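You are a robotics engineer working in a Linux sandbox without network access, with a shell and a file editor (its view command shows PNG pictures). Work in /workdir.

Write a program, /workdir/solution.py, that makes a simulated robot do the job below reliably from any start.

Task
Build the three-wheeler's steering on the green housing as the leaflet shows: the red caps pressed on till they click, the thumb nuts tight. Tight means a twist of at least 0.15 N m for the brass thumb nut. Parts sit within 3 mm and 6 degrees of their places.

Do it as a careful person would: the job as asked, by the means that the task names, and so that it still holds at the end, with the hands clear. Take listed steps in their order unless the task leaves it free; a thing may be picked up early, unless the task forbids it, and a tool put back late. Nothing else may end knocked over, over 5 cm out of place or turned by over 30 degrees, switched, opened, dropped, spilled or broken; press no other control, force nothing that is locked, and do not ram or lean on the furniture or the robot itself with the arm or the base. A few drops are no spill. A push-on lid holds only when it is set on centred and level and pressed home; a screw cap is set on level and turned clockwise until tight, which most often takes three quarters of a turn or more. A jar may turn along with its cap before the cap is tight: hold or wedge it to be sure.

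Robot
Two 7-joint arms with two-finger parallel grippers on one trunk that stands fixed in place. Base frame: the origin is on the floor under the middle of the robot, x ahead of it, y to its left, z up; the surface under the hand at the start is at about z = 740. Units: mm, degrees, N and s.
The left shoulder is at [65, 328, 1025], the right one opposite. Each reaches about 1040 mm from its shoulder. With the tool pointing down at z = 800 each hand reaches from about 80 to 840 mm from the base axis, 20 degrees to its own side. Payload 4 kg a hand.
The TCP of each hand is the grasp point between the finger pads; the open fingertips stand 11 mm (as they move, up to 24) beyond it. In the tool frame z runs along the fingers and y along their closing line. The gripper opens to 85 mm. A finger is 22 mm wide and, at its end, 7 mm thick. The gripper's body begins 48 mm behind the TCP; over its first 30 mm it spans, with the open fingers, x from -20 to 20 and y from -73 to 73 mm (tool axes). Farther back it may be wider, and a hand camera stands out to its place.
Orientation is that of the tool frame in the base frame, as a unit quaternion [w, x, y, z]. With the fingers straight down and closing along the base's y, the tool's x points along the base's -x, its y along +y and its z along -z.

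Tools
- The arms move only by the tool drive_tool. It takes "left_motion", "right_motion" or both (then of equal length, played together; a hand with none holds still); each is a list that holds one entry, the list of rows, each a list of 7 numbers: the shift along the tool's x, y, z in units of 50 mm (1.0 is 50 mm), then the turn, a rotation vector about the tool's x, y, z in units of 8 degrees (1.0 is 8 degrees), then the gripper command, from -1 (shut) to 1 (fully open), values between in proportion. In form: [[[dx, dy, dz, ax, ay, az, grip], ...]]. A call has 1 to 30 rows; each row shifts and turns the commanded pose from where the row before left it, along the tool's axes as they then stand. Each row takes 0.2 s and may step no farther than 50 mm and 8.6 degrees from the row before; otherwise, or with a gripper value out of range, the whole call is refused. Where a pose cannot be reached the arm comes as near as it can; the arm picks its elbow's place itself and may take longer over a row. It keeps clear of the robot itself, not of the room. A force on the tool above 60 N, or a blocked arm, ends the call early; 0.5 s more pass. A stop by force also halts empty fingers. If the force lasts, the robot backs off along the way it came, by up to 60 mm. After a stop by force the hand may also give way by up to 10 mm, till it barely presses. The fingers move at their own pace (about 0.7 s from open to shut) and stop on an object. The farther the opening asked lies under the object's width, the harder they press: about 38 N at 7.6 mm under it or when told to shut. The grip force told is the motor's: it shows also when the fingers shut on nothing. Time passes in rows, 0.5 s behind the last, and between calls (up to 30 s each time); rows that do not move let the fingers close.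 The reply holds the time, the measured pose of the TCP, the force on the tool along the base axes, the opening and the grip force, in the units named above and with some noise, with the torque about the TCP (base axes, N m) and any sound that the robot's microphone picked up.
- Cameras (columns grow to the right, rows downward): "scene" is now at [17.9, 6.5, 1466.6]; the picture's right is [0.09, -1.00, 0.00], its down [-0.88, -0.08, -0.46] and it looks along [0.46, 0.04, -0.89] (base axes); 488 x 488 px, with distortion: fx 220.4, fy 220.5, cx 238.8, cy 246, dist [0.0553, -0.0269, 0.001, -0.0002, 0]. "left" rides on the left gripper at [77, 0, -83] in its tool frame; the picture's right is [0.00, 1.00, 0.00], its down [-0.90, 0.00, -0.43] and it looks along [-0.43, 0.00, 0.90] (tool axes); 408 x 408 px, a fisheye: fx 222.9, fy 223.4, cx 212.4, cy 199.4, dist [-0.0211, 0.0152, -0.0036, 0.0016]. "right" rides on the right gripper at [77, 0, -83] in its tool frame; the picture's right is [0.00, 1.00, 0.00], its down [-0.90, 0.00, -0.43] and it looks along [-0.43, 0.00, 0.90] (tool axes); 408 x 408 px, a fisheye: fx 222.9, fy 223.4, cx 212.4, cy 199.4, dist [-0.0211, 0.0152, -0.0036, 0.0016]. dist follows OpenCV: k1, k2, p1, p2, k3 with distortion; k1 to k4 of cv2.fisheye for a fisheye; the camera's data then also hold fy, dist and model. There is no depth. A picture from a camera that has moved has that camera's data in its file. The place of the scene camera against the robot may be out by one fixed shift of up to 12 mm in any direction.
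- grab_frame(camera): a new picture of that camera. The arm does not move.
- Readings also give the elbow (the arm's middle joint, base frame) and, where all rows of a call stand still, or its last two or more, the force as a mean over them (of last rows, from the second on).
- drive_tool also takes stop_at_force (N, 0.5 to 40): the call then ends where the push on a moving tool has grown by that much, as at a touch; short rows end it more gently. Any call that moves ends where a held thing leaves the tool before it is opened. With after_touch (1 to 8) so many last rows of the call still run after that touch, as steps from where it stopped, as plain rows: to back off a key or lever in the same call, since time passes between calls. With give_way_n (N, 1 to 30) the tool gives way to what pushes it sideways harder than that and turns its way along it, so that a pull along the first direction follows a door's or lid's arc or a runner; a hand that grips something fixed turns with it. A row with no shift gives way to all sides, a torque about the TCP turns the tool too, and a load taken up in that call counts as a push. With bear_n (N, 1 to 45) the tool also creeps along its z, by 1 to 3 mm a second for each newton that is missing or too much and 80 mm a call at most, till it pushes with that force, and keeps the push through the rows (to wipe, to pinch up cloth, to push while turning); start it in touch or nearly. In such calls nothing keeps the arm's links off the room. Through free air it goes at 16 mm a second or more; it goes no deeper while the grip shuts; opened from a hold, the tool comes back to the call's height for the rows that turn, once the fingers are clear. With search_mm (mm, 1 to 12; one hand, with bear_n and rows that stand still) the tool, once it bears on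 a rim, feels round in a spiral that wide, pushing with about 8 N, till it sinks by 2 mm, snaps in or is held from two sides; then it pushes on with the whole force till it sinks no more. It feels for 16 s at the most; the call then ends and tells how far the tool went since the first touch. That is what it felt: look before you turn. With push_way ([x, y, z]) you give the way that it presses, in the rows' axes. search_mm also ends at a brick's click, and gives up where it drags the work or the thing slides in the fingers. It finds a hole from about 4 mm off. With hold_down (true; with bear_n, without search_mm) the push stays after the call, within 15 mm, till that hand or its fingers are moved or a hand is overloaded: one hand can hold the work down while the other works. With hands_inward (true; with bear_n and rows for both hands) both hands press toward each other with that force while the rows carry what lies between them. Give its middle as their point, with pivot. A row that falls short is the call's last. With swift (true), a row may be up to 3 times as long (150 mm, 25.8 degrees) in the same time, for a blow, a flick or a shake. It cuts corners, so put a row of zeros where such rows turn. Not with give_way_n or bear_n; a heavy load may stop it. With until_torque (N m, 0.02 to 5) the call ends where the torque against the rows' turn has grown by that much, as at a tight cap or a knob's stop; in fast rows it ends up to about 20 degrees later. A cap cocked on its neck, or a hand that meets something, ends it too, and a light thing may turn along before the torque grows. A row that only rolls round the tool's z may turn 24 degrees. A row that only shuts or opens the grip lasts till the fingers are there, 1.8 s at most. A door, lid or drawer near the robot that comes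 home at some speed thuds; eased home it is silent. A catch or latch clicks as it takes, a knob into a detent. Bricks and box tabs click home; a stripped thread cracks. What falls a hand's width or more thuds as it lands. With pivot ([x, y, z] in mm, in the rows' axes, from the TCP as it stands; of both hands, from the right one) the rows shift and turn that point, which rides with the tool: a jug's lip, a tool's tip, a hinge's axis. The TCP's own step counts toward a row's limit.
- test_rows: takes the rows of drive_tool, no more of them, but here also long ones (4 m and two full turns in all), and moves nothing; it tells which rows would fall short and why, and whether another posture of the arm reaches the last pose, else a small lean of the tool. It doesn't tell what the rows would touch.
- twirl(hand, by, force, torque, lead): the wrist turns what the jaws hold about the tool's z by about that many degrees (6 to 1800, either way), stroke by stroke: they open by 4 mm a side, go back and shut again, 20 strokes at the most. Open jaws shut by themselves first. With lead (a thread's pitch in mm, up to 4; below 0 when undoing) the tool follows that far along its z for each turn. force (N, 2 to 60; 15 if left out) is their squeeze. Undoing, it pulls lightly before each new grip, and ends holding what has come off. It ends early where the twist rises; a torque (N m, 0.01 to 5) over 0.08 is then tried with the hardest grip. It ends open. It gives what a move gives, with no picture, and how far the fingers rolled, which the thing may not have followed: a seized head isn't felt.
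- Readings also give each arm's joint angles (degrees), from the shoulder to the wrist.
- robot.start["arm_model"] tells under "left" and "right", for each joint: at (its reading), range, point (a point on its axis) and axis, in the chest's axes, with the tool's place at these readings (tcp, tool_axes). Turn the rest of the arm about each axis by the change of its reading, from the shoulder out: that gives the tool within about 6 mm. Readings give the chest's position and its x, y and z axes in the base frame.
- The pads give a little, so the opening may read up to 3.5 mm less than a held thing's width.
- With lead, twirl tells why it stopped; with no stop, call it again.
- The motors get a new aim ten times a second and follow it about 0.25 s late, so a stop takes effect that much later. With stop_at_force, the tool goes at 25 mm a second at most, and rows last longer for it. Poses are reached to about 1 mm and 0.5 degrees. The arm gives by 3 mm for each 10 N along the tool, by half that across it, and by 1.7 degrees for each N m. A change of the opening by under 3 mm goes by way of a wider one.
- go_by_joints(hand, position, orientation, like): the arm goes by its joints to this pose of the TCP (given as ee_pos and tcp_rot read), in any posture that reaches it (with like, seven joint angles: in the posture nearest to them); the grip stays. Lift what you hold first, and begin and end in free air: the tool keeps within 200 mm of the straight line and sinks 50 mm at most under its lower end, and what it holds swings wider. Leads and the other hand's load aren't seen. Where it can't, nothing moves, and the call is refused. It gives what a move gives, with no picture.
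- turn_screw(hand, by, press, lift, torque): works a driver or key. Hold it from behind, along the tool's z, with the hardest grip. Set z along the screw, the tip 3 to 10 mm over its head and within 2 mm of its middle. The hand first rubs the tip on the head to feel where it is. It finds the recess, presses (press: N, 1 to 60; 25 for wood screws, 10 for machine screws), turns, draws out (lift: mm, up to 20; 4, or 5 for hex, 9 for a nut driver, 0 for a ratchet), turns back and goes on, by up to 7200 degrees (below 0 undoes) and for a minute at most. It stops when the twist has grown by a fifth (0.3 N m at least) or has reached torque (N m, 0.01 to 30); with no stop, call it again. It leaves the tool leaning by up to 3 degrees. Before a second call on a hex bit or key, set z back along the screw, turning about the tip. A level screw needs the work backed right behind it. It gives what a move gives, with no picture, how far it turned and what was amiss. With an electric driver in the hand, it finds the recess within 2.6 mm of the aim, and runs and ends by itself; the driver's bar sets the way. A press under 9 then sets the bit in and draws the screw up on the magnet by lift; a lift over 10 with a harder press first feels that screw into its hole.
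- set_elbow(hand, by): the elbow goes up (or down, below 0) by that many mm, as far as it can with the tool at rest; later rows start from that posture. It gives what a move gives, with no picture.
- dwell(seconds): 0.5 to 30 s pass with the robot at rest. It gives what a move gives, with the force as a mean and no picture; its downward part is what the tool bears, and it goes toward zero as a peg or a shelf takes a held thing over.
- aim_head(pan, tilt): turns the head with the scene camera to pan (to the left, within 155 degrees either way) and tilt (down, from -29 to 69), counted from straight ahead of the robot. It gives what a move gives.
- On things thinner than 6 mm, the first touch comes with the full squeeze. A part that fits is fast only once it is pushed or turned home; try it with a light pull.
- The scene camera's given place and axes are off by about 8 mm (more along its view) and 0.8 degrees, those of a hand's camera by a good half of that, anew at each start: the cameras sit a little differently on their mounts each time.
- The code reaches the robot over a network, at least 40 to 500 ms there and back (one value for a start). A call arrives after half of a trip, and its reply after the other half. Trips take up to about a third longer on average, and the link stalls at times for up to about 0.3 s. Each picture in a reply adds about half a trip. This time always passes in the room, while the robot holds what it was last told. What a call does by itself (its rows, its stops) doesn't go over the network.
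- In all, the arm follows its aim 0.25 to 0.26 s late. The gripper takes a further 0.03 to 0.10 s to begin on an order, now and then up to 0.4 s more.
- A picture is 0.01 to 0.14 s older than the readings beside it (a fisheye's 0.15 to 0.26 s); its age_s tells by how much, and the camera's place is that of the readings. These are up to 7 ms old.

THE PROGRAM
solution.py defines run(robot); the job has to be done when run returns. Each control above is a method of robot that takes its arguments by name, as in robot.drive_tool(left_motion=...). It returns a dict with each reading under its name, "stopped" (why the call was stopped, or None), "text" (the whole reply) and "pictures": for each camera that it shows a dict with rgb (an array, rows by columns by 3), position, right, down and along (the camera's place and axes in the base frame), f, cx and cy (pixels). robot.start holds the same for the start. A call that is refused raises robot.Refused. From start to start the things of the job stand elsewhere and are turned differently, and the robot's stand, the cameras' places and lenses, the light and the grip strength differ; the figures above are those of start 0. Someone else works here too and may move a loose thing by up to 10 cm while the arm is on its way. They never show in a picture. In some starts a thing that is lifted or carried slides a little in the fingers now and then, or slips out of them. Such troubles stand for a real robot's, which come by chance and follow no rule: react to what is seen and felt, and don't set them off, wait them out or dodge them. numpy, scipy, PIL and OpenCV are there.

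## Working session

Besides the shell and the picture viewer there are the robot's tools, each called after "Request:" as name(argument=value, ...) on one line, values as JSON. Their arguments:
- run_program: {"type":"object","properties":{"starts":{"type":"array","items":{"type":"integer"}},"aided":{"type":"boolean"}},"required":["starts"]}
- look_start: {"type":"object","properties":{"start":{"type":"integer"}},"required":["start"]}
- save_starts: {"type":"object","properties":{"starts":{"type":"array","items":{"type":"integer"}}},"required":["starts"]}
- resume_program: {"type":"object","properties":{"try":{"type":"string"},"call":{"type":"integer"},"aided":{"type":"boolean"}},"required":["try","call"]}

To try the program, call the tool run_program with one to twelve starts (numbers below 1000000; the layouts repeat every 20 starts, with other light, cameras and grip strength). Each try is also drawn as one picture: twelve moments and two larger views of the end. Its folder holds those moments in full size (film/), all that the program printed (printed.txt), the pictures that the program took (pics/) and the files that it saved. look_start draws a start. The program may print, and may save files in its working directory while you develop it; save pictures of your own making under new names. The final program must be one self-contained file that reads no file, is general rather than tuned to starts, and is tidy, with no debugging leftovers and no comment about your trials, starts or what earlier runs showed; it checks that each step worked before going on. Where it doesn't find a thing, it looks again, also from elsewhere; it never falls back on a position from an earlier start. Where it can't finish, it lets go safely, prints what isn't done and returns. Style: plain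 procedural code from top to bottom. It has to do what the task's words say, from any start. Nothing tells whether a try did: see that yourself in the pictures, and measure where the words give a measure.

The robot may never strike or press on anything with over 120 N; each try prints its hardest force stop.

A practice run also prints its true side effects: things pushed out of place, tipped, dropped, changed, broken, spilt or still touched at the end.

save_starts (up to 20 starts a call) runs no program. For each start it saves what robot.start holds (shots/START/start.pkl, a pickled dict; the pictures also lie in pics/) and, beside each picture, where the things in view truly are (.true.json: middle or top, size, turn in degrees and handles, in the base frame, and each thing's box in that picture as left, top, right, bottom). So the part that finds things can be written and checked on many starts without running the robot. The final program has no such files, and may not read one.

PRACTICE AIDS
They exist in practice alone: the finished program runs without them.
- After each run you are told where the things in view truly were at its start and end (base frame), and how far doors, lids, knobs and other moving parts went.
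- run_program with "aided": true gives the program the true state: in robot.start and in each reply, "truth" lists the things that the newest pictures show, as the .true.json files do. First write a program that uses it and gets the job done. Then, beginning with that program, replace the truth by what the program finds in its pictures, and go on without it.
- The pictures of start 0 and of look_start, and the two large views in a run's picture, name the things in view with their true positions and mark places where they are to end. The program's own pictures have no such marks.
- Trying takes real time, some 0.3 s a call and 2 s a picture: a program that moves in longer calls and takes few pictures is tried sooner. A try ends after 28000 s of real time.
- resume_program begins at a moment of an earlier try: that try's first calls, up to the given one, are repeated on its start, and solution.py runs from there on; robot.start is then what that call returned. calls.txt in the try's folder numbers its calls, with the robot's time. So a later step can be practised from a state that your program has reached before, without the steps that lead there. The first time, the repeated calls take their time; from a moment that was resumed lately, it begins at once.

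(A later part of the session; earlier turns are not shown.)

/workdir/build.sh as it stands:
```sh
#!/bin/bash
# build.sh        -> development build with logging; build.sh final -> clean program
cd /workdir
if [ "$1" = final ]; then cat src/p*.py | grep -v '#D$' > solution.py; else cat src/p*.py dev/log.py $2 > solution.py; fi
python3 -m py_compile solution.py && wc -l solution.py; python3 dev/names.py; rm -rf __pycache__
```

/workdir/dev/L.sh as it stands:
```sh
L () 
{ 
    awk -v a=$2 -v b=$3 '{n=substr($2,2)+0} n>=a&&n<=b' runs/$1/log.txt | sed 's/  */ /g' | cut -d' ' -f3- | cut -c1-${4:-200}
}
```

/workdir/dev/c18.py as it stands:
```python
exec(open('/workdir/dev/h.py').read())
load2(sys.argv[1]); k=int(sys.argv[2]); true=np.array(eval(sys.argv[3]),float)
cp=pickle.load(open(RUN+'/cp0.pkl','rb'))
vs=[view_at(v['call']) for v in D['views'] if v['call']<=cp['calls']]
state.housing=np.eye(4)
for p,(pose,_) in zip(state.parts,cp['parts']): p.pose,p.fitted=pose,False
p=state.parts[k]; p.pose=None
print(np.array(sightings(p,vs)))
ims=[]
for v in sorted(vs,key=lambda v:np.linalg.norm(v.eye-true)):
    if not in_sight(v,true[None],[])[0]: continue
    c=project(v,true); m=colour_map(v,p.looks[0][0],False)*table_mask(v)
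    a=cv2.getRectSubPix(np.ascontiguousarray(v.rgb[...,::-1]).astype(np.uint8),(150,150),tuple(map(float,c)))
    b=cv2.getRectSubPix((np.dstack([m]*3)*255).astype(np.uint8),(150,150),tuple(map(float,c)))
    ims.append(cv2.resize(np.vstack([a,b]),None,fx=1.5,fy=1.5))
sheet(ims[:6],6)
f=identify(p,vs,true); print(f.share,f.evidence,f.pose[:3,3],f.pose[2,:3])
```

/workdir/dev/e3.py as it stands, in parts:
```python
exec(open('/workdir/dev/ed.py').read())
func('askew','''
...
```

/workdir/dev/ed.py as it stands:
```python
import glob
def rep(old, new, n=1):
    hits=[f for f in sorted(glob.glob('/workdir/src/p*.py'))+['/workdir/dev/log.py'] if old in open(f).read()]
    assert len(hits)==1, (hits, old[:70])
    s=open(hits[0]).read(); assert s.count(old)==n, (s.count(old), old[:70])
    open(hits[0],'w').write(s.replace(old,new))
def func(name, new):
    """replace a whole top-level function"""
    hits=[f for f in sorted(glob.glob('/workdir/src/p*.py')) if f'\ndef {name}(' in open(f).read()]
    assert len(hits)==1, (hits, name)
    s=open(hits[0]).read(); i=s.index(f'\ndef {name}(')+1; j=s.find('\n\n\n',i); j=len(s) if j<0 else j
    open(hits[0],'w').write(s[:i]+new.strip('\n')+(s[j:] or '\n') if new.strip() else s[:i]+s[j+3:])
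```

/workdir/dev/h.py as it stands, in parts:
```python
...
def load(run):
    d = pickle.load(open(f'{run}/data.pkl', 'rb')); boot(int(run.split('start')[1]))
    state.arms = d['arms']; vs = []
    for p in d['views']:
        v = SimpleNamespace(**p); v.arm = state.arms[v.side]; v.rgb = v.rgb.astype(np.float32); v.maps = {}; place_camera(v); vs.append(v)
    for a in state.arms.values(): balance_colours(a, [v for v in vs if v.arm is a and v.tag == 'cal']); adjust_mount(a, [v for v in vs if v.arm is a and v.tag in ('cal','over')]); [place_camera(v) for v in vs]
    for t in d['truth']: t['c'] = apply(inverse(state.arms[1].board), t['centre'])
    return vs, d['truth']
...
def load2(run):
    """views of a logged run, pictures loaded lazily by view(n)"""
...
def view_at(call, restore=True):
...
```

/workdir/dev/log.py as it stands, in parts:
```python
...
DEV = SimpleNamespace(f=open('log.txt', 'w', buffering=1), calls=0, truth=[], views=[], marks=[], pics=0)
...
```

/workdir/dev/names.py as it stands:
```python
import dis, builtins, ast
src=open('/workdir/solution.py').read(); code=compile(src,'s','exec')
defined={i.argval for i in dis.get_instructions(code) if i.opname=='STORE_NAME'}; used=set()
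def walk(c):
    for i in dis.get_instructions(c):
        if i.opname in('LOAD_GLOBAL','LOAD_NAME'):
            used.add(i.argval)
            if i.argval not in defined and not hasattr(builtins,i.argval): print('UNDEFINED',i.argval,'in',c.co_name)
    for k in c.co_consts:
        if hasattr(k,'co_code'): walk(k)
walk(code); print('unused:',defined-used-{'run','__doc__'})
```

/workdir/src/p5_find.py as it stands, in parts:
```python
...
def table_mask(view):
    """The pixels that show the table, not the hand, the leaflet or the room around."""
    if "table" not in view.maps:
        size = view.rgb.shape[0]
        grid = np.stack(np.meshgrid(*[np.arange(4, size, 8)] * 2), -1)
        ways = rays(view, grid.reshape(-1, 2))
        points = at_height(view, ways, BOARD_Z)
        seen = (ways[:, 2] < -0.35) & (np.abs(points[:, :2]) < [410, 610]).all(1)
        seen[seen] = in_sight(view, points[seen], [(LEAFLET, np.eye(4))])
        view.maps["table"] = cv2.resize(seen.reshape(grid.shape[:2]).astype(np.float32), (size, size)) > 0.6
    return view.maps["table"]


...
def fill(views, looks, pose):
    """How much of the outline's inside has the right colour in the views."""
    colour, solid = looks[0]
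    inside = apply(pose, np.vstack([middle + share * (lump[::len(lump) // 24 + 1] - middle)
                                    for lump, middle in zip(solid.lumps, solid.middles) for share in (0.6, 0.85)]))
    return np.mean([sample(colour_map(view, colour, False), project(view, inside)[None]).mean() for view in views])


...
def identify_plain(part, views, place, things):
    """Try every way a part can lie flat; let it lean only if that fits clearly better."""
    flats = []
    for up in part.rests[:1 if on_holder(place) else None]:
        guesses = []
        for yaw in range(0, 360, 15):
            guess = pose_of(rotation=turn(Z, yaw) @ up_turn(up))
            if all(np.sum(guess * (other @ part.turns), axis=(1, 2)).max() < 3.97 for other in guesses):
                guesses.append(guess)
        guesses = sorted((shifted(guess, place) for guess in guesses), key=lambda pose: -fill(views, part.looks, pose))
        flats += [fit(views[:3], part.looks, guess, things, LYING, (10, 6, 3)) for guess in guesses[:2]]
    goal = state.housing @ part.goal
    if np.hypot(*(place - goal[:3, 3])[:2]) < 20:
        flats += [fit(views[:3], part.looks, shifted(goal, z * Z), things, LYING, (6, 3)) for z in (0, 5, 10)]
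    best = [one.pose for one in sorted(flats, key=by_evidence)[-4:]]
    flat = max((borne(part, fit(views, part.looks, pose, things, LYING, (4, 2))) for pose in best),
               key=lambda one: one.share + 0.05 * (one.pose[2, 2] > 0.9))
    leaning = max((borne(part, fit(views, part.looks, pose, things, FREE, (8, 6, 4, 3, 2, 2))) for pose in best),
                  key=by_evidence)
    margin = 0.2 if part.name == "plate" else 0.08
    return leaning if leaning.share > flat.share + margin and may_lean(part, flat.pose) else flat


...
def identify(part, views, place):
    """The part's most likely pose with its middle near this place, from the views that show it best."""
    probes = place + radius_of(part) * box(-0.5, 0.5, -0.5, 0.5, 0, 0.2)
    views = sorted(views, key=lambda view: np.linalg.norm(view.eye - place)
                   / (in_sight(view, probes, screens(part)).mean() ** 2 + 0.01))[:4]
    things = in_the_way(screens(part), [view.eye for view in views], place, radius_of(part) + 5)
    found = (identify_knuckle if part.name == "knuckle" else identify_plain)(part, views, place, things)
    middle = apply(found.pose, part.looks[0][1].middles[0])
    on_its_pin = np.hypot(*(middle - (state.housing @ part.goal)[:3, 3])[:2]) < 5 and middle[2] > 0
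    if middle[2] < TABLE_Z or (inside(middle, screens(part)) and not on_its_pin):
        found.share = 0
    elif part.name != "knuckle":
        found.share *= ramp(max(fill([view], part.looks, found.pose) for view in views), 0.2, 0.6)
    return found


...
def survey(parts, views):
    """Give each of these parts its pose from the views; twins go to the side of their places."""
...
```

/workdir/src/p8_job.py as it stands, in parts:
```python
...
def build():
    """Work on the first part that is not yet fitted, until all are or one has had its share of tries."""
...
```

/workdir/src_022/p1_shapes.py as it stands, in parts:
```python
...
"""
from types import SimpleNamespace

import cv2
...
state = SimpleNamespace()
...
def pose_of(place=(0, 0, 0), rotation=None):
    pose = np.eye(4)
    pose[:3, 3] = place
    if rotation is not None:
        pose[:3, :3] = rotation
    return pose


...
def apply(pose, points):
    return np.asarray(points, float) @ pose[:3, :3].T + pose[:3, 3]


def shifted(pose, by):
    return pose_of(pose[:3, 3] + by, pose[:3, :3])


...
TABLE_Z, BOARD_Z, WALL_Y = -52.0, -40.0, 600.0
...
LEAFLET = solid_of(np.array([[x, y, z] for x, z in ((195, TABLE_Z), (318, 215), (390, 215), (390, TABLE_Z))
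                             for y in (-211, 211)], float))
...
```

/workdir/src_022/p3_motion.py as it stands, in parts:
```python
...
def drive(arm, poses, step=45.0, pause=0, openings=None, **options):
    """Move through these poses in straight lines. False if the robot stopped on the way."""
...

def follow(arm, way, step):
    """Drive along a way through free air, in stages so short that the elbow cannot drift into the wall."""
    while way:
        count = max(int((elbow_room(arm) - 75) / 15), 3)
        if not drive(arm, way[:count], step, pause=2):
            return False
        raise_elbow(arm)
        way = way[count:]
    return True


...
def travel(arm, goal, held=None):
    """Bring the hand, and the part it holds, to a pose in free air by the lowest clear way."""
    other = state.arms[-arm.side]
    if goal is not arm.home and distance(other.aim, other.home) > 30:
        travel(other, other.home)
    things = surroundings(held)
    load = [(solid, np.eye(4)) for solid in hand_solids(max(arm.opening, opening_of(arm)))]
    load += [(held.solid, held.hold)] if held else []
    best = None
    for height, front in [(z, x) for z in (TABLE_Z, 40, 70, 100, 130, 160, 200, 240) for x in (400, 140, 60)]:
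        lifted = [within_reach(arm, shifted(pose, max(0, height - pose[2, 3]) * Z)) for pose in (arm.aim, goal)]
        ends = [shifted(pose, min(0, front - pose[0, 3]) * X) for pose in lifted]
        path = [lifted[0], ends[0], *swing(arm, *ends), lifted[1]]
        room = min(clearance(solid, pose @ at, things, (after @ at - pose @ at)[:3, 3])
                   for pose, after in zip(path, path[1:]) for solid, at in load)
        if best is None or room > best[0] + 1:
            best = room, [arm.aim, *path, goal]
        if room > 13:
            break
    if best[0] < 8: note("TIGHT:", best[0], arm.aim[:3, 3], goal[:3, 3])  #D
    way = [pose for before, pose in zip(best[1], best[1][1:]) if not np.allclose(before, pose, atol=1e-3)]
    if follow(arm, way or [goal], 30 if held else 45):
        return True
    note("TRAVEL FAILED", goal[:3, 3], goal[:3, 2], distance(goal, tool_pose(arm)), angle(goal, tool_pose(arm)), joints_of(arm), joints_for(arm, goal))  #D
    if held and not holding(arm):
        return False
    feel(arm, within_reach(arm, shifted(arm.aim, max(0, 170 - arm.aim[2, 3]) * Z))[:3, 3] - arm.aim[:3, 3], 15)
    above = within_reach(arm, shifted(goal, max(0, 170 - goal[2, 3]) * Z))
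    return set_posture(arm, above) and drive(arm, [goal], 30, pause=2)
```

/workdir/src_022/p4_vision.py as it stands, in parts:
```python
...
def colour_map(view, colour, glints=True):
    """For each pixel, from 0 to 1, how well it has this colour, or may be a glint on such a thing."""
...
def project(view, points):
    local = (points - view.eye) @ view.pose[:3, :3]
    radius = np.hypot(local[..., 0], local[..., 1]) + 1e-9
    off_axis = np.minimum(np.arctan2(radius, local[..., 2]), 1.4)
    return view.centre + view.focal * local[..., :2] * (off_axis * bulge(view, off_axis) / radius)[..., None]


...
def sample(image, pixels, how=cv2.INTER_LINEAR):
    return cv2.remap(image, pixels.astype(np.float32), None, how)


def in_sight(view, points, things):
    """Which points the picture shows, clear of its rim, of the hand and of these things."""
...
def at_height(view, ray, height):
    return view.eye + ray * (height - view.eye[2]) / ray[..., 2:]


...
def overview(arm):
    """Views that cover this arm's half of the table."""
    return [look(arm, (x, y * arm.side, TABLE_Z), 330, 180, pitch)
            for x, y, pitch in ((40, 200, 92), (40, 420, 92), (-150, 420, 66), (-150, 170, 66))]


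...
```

View /workdir/pics/m.png

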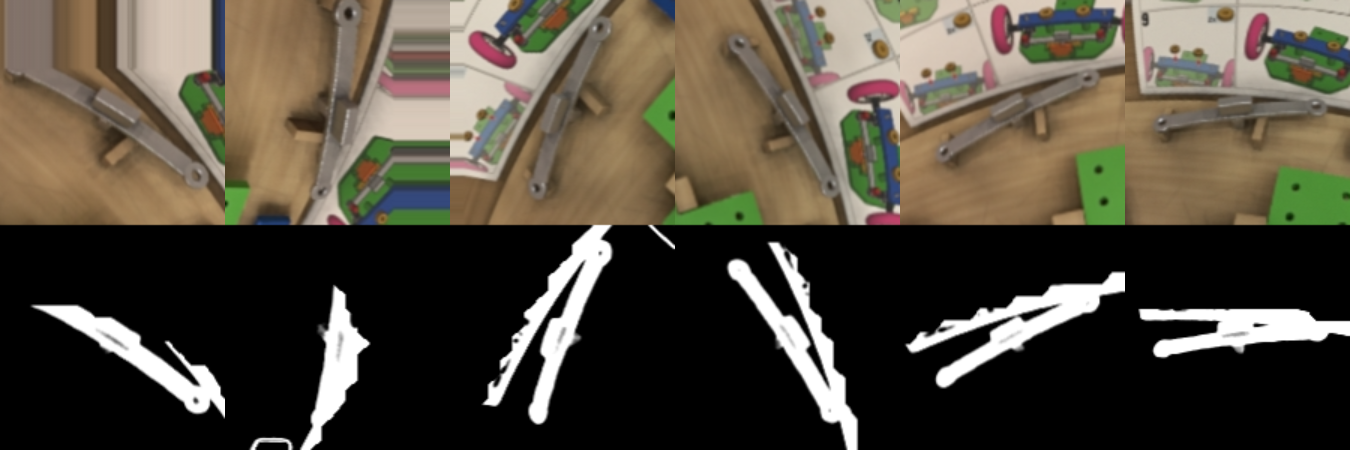

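```bash
cd /workdir && export OMP_NUM_THREADS=1 OPENBLAS_NUM_THREADS=1 && python3 - <<'E'
exec(open('dev/ed.py').read())
rep('''        points = at_height(view, ways, BOARD_Z)
        seen = (ways[:, 2] < -0.35) & (np.abs(points[:, :2]) < [410, 610]).all(1)
        seen[seen] = in_sight(view, points[seen], [(LEAFLET, np.eye(4))])''','''        points = at_height(view, ways, TABLE_Z)
        seen = (ways[:, 2] < -0.35) & (np.abs(points[:, :2]) < [392, 592]).all(1)
        seen[seen] = in_sight(view, (points + 25 * ways)[seen], [(LEAFLET, pose_of(-4 * X))])''')
E
cat > dev/e_survey.py <<'E'
exec(open('/workdir/dev/h.py').read())
for pat in sys.argv[1].split(','):
  for r in sorted(glob.glob('/workdir/runs/'+pat)):
    load2(os.path.basename(r)); cp=pickle.load(open(RUN+'/cp0.pkl','rb'))
    vs=[view_at(v['call']) for v in D['views'] if v['call']<=cp['calls']]
    state.housing=np.eye(4)
    for p in state.parts: p.pose,p.fitted=None,False
    t0=time.time(); survey(state.parts,vs); T=sum((v.truth for v in vs),[]); bad=[]
    for p in state.parts:
        ts=[t for t in T if p.name in t['name']]
        if p.pose is None: bad.append((p.name,'MISSING',ts[-1]['c'].round() if ts else None)); continue
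        q=p.solid.points; c=apply(p.pose,(q.min(0)+q.max(0))/2); t=min(ts,key=lambda t:np.linalg.norm(t['c']-c))
        if np.linalg.norm(t['c']-c)>5: bad.append((p.name,c.round(),t['c'].round()))
    print(r[-11:],round(time.time()-t0),bad,flush=True)
E
(timeout 570 python3 dev/e_survey.py '019*' > /tmp/a.txt & timeout 570 python3 dev/e_survey.py '022*' > /tmp/b.txt; wait); cat /tmp/a.txt /tmp/b.txt
```

```text
019_start40 4 []
019_start41 3 []
019_start42 3 []
019_start44 2 []
019_start45 3 [('knuckle', 'MISSING', array([ 295., -235.,  -15.]))]
019_start49 3 []
019_start50 3 []
019_start51 4 []
019_start52 3 []
019_start53 3 []
019_start56 4 [('rod', array([ 89., 159., -29.]), array([ 86., 155., -21.]))]
019_start59 3 []
022_start43 3 [('reflector', 'MISSING', array([-108.,   24.,  -26.]))]
022_start46 3 []
022_start47 3 []
022_start48 3 [('plate', array([140., -98., -27.]), array([ 140., -105.,  -25.]))]
022_start54 3 []
022_start55 3 []
022_start57 3 []
022_start58 3 []
022_start60 4 []
022_start61 4 []
022_start62 3 []
022_start65 3 []
```

```bash
cd /workdir && export OMP_NUM_THREADS=1 OPENBLAS_NUM_THREADS=1 && python3 dev/c18.py 019_start45 6 295,-235,-15; cp pics/m.png pics/a.png; python3 dev/c18.py 022_start43 0 -108,24,-26; python3 -c "
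import cv2,numpy as np
a=cv2.imread('pics/a.png');b=cv2.imread('pics/m.png');cv2.imwrite('pics/m.png',np.vstack([a,b]))"; grep -n "knuckle" runs/019_start45/log.txt | head -4;  grep -n "knuckle" runs/022_start65/log.txt | head -4
```

```text
[[ 250.75 -274.68   -7.05]]
0.7794601275977487 69.06174322279027 [ 287.06 -226.82    8.64] [ 0.05  1.   -0.02]
[[-111.18   24.38  -21.08]
 [-106.06   34.14  -27.58]]
0.017122752937272966 35.16471385157041 [-109.47   24.12  -27.45] [0. 0. 1.]
10:  100.3 #45   ? knuckle [114.1 466.6 -23.3] tilt 37 [0.1 0.6 0.8] truth [115.  466.8 -21.3] err [-1.  -0.1 -2. ] tilt 36 yaw 65.00
11:  100.3 #45   ? knuckle MISSING
112:  493.2 #238 ===== knuckle 68.00
113:  514.2 #246 examined knuckle [103.  451.3  -9.1] True
13:   97.5 #51   ? knuckle [114.4 466.2 -23.6] tilt 41 [0.3 0.6 0.8] truth [115.2 466.  -21.6] err [-0.8  0.2 -2. ] tilt 36 yaw 65.00
14:   97.5 #51   ? knuckle [ 295.  -234.8  -15.9] tilt 91 [ 0.  1. -0.] truth [ 294.6 -235.8  -14.5] err [ 0.4  1.  -1.4] tilt 91 yaw 90.00
112:  444.1 #240 ===== knuckle 68.00
113:  464.4 #249 examined knuckle [103.8 451.2  -8.9] True
```

View /workdir/pics/m.png

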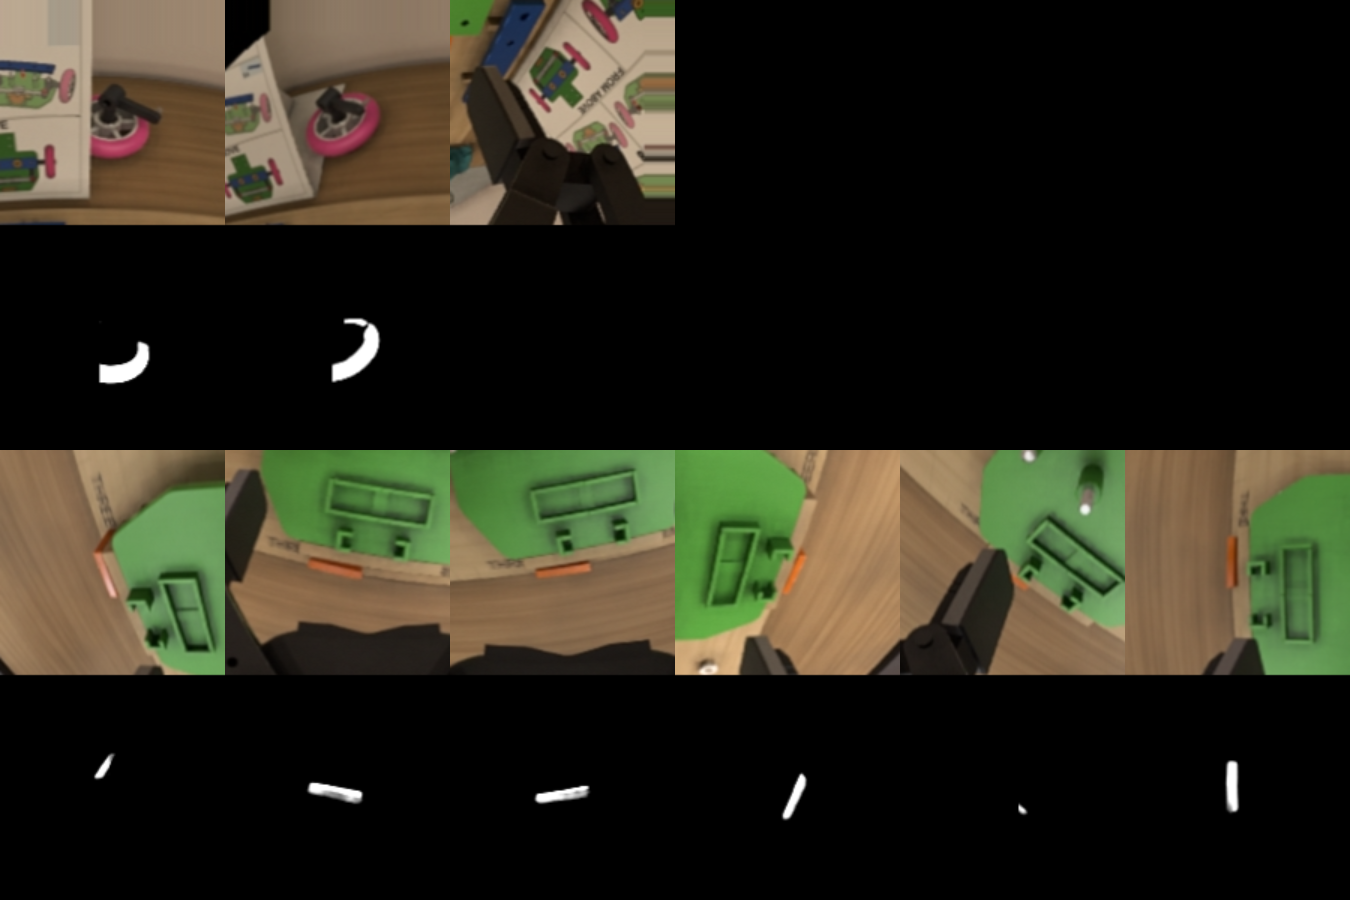

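```bash
cd /workdir && export OMP_NUM_THREADS=1 OPENBLAS_NUM_THREADS=1 && python3 - <<'E'
exec(open('dev/ed.py').read())
func('fill','''def fill(view, looks, pose, things=None):
    """How much of the outline's inside has the right colour, leaving out what these things hide."""
    colour, solid = looks[0]
    inner = apply(pose, np.vstack([middle + share * (lump[::len(lump) // 24 + 1] - middle)
                                   for lump, middle in zip(solid.lumps, solid.middles) for share in (0.6, 0.85)]))
    shares = sample(colour_map(view, colour, False), project(view, inner)[None])[0]
    shown = np.maximum(in_sight(view, inner, things), shares) if things else 1
    return shares.mean() / max(np.mean(shown), 0.3)
''')
rep('''key=lambda pose: -fill(views, part.looks, pose))''','''key=lambda pose: -sum(fill(view, part.looks, pose) for view in views))''')
rep('''        guesses = sorted((shifted(guess, place) for guess in guesses), key=lambda pose: -sum(''','''        guesses = sorted((shifted(guess, place) for guess in guesses),
                         key=lambda pose: -sum(''')
rep('''max(fill([view], part.looks, found.pose) for view in views)''','''max(fill(view, part.looks, found.pose, things) for view in views)''')
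rep('''((40, 200, 92), (40, 420, 92), (-150, 420, 66), (-150, 170, 66))]''','''((40, 200, 92), (260, 330, 115), (40, 420, 92), (-150, 420, 66), (-150, 170, 66))]''')
E
grep -n "fill(" src/*; (timeout 570 python3 dev/e_survey.py '019*,015*' > /tmp/a.txt & timeout 570 python3 dev/e_survey.py '022*,017*' > /tmp/b.txt; wait); cat /tmp/a.txt /tmp/b.txt | grep -v "\[\]"; source dev/L.sh; L 022_start58 436 452 260
```

```text
src/p5_find.py:59:def fill(view, looks, pose, things=None):
src/p5_find.py:100:                         key=lambda pose: -sum(fill(view, part.looks, pose) for view in views))
src/p5_find.py:153:        found.share *= ramp(max(fill(view, part.looks, found.pose, things) for view in views), 0.2, 0.6)
019_start45 3 [('knuckle', 'MISSING', array([ 295., -235.,  -15.]))]
019_start56 4 [('rod', array([ 89., 159., -29.]), array([ 86., 155., -21.]))]
022_start48 3 [('plate', array([140., -98., -27.]), array([ 140., -105.,  -25.]))]
#436 housing 0.86 131.90 [-0.1 0.6 0. 0. 0. -0.1]
#436 hold 0.84 12.87 [-0. -0.2 0. 0. -0.1 0. ] slid 0.88 13.95 [-0.1 -0.2 0.3 0. -0.9 -0. ]
#436 intool cap [ 0. -0.4 19.3] err [0.5 0.1 1.1] tilt 0 1
#436 pin 0.63 [-48.5 66.9 31.5] 0.59 15.85 [-48.6 66.8 31.5]
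#436 pin 0.59 [-47. -73. 33.] 0.59 8.46 [-46.9 -73. 33. ]
#442 lowered [0.1 0. 6.2 0.1 0.1 0.2] [-1.4, -0.2, 0.9] True
#443 ! drive_tool ['heard: snap'] [-8.7, 0.3, 17.7] [0.0, 0.8, 0.2]
#446 TRAVEL FAILED [-61.8 82.7 101.8] [ 0.2 -0.2 -1. ] 14.33 86.64 [-44.6 36.2 27.8 91.6 -28.2 50.1 -49. ] [ -25.8 30.2 -0. 98.7 -10.4 37.4 -148.4]
```

```bash
cd /workdir && sed -n '444,450p' runs/022_start58/calls.txt | cut -c1-400; grep -n "TRAVEL FAILED\|TIGHT" runs/019*/log.txt runs/022*/log.txt | cut -c1-230 | sed 's/  */ /g'; sed -n '/#446 TRAVEL/,+4p' runs/022_start58/log.txt | cut -c1-200
```

```text
444 873.4 s drive_tool
445 876.6 s drive_tool
446 881.6 s drive_tool
447 886.3 s drive_tool
448 892.1 s go_by_joints
449 893.9 s drive_tool
450 894.1 s grab_frame
runs/019_start40/log.txt:308: 1508.1 #698 TRAVEL FAILED [-5.5 8.4 82.5] [ 0. -0.5 -0.9] 141.60 0.46 [ -4.3 64.5 -18.1 30.9 -13.7 79.5 -100.2] [ -3. 46.7 -0. 76.4 -35.3 59.9 -74.5]
runs/019_start51/log.txt:121: 526.9 #273 TRAVEL FAILED [-246.6 -375.4 208. ] [-0. 0. -1.] 9.28 1.08 [ 6.2 0.4 -9.3 116.7 0.4 62.7 45.7] [ -2. -0.4 -0. 116.1 0. 64.4 48. ]
runs/019_start56/log.txt:289: 1406.8 #625 TRAVEL FAILED [ -0.3 -31.2 86.2] [ 0. -0. -1.] 199.90 6.55 [13.4 35. 3.5 80.9 -2.3 64. 11.5] [32.9 50. 0. 60.2 -0.8 68.7 33.7]
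runs/019_start59/log.txt:29: 127.4 #65 TRAVEL FAILED [-77.7 0.3 62.5] [ 0. -0. -1.] 166.18 10.82 [ 32.2 33.7 -10.7 97.3 7.6 49.5 29.3] [39.5 46.1 0. 73. -0.4 60.6 39.7]
runs/022_start48/log.txt:148: 668.4 #342 TIGHT: -0.01 [-260.3 543.7 75. ] [-272.4 557.3 40. ]
runs/022_start48/log.txt:151: 696.8 #356 TIGHT: -5.04 [-25.8 534. 65.5] [-74.2 542.2 74. ]
runs/022_start48/log.txt:153: 709.0 #361 TIGHT: -5.45 [-75.4 542.7 73.9] [-52.6 542.1 74.9]
runs/022_start57/log.txt:142: 656.3 #312 TIGHT: 6.38 [-212.5 533. 64. ] [-244.4 541.5 73.6]
runs/022_start57/log.txt:144: 668.9 #317 TIGHT: 2.77 [-245.8 540.6 74. ] [-239. 543.5 74.5]
runs/022_start58/log.txt:202: 881.6 #446 TRAVEL FAILED [-61.8 82.7 101.8] [ 0.2 -0.2 -1. ] 14.33 86.64 [-44.6 36.2 27.8 91.6 -28.2 50.1 -49. ] [ -25.8 30.2 -0. 98.7 -10.4 37.4 -148.4]
runs/022_start60/log.txt:301: 1430.2 #660 TRAVEL FAILED [-1.2 31.5 86.6] [-0. 0. -1.] 57.50 0.67 [ -8.4 44.5 -7.3 63.8 5.3 72.5 -15.1] [-15.8 47.3 -0. 65.7 -0. 67.2 -16.2]
runs/022_start62/log.txt:172: 721.9 #378 TRAVEL FAILED [-215.7 290.8 4.6] [ 0. -0.4 -0.9] 194.38 151.54 [ 25.3 45.6 -16.6 82.4 4.7 56.1 71.4] [ 17.6 35.3 0. 119.9 -36.8 37.3 -41. ]
  881.6 #446 TRAVEL FAILED [-61.8  82.7 101.8] [ 0.2 -0.2 -1. ] 14.33 86.64 [-44.6  36.2  27.8  91.6 -28.2  50.1 -49. ] [ -25.8   30.2   -0.    98.7  -10.4   37.4 -148.4]
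  906.2 #455 elbow -18.40 356.13
  906.2 #456 housing 0.84 253.23 [ 0.1  0.4  0.   0.   0.  -0.1]
  906.2 #456 sits 0.84 45.61 [-0.2 -1.3 -0.7 -0.9  0.  -0.1]
  906.2 #456   ? cap [-49.9  67.3  28.3] tilt 1 [-0. -0.  1.] truth [-50.3  67.2  29.6] err [ 0.4  0.1 -1.2] tilt 2 yaw 115.00
```

```bash
cd /workdir && export OMP_NUM_THREADS=1 OPENBLAS_NUM_THREADS=1 && python3 - <<'E'
exec(open('dev/ed.py').read())
rep('''    for height, front in [(z, x) for z in (TABLE_Z, 40, 70, 100, 130, 160, 200, 240) for x in (400, 140, 60)]:''',
'''    for height, corner in product((TABLE_Z, 40, 70, 100, 130, 160, 200, 240), ((400, 600), (140, 480), (60, 420))):''')
rep('''        ends = [shifted(pose, min(0, front - pose[0, 3]) * X) for pose in lifted]''',
'''        ends = [shifted(pose, [*np.minimum(corner - pose[:2, 3], 0), 0]) for pose in lifted]''')
rep('''from types import SimpleNamespace
''','''from itertools import product
from types import SimpleNamespace
''')
rep('''    if follow(arm, way or [goal], 30 if held else 45):''','''    if follow(arm, way or [goal], 30 if held else 45, **({"stop_at_force": 10} if best[0] < 3 else {})):''')
rep('''def follow(arm, way, step):''','''def follow(arm, way, step, **options):''')
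rep('''        if not drive(arm, way[:count], step, pause=2):''','''        if not drive(arm, way[:count], step, pause=2, **options):''')
E
cat > dev/t_resume.py <<'E'

def take_stock():
    d = pickle.load(open(RESUME, 'rb'))
    state.arms, state.cloth, state.housing = d['arms'], d['cloth'], d['housing']; DEV.calls = d['calls']
    for p, (pose, fitted) in zip(state.parts, d['parts']): p.pose, p.fitted = pose, fitted
    return True
def make_arm(*a): return None
E
./build.sh
```

```text
1991 solution.py
unused: {'os', 'copy'}
```

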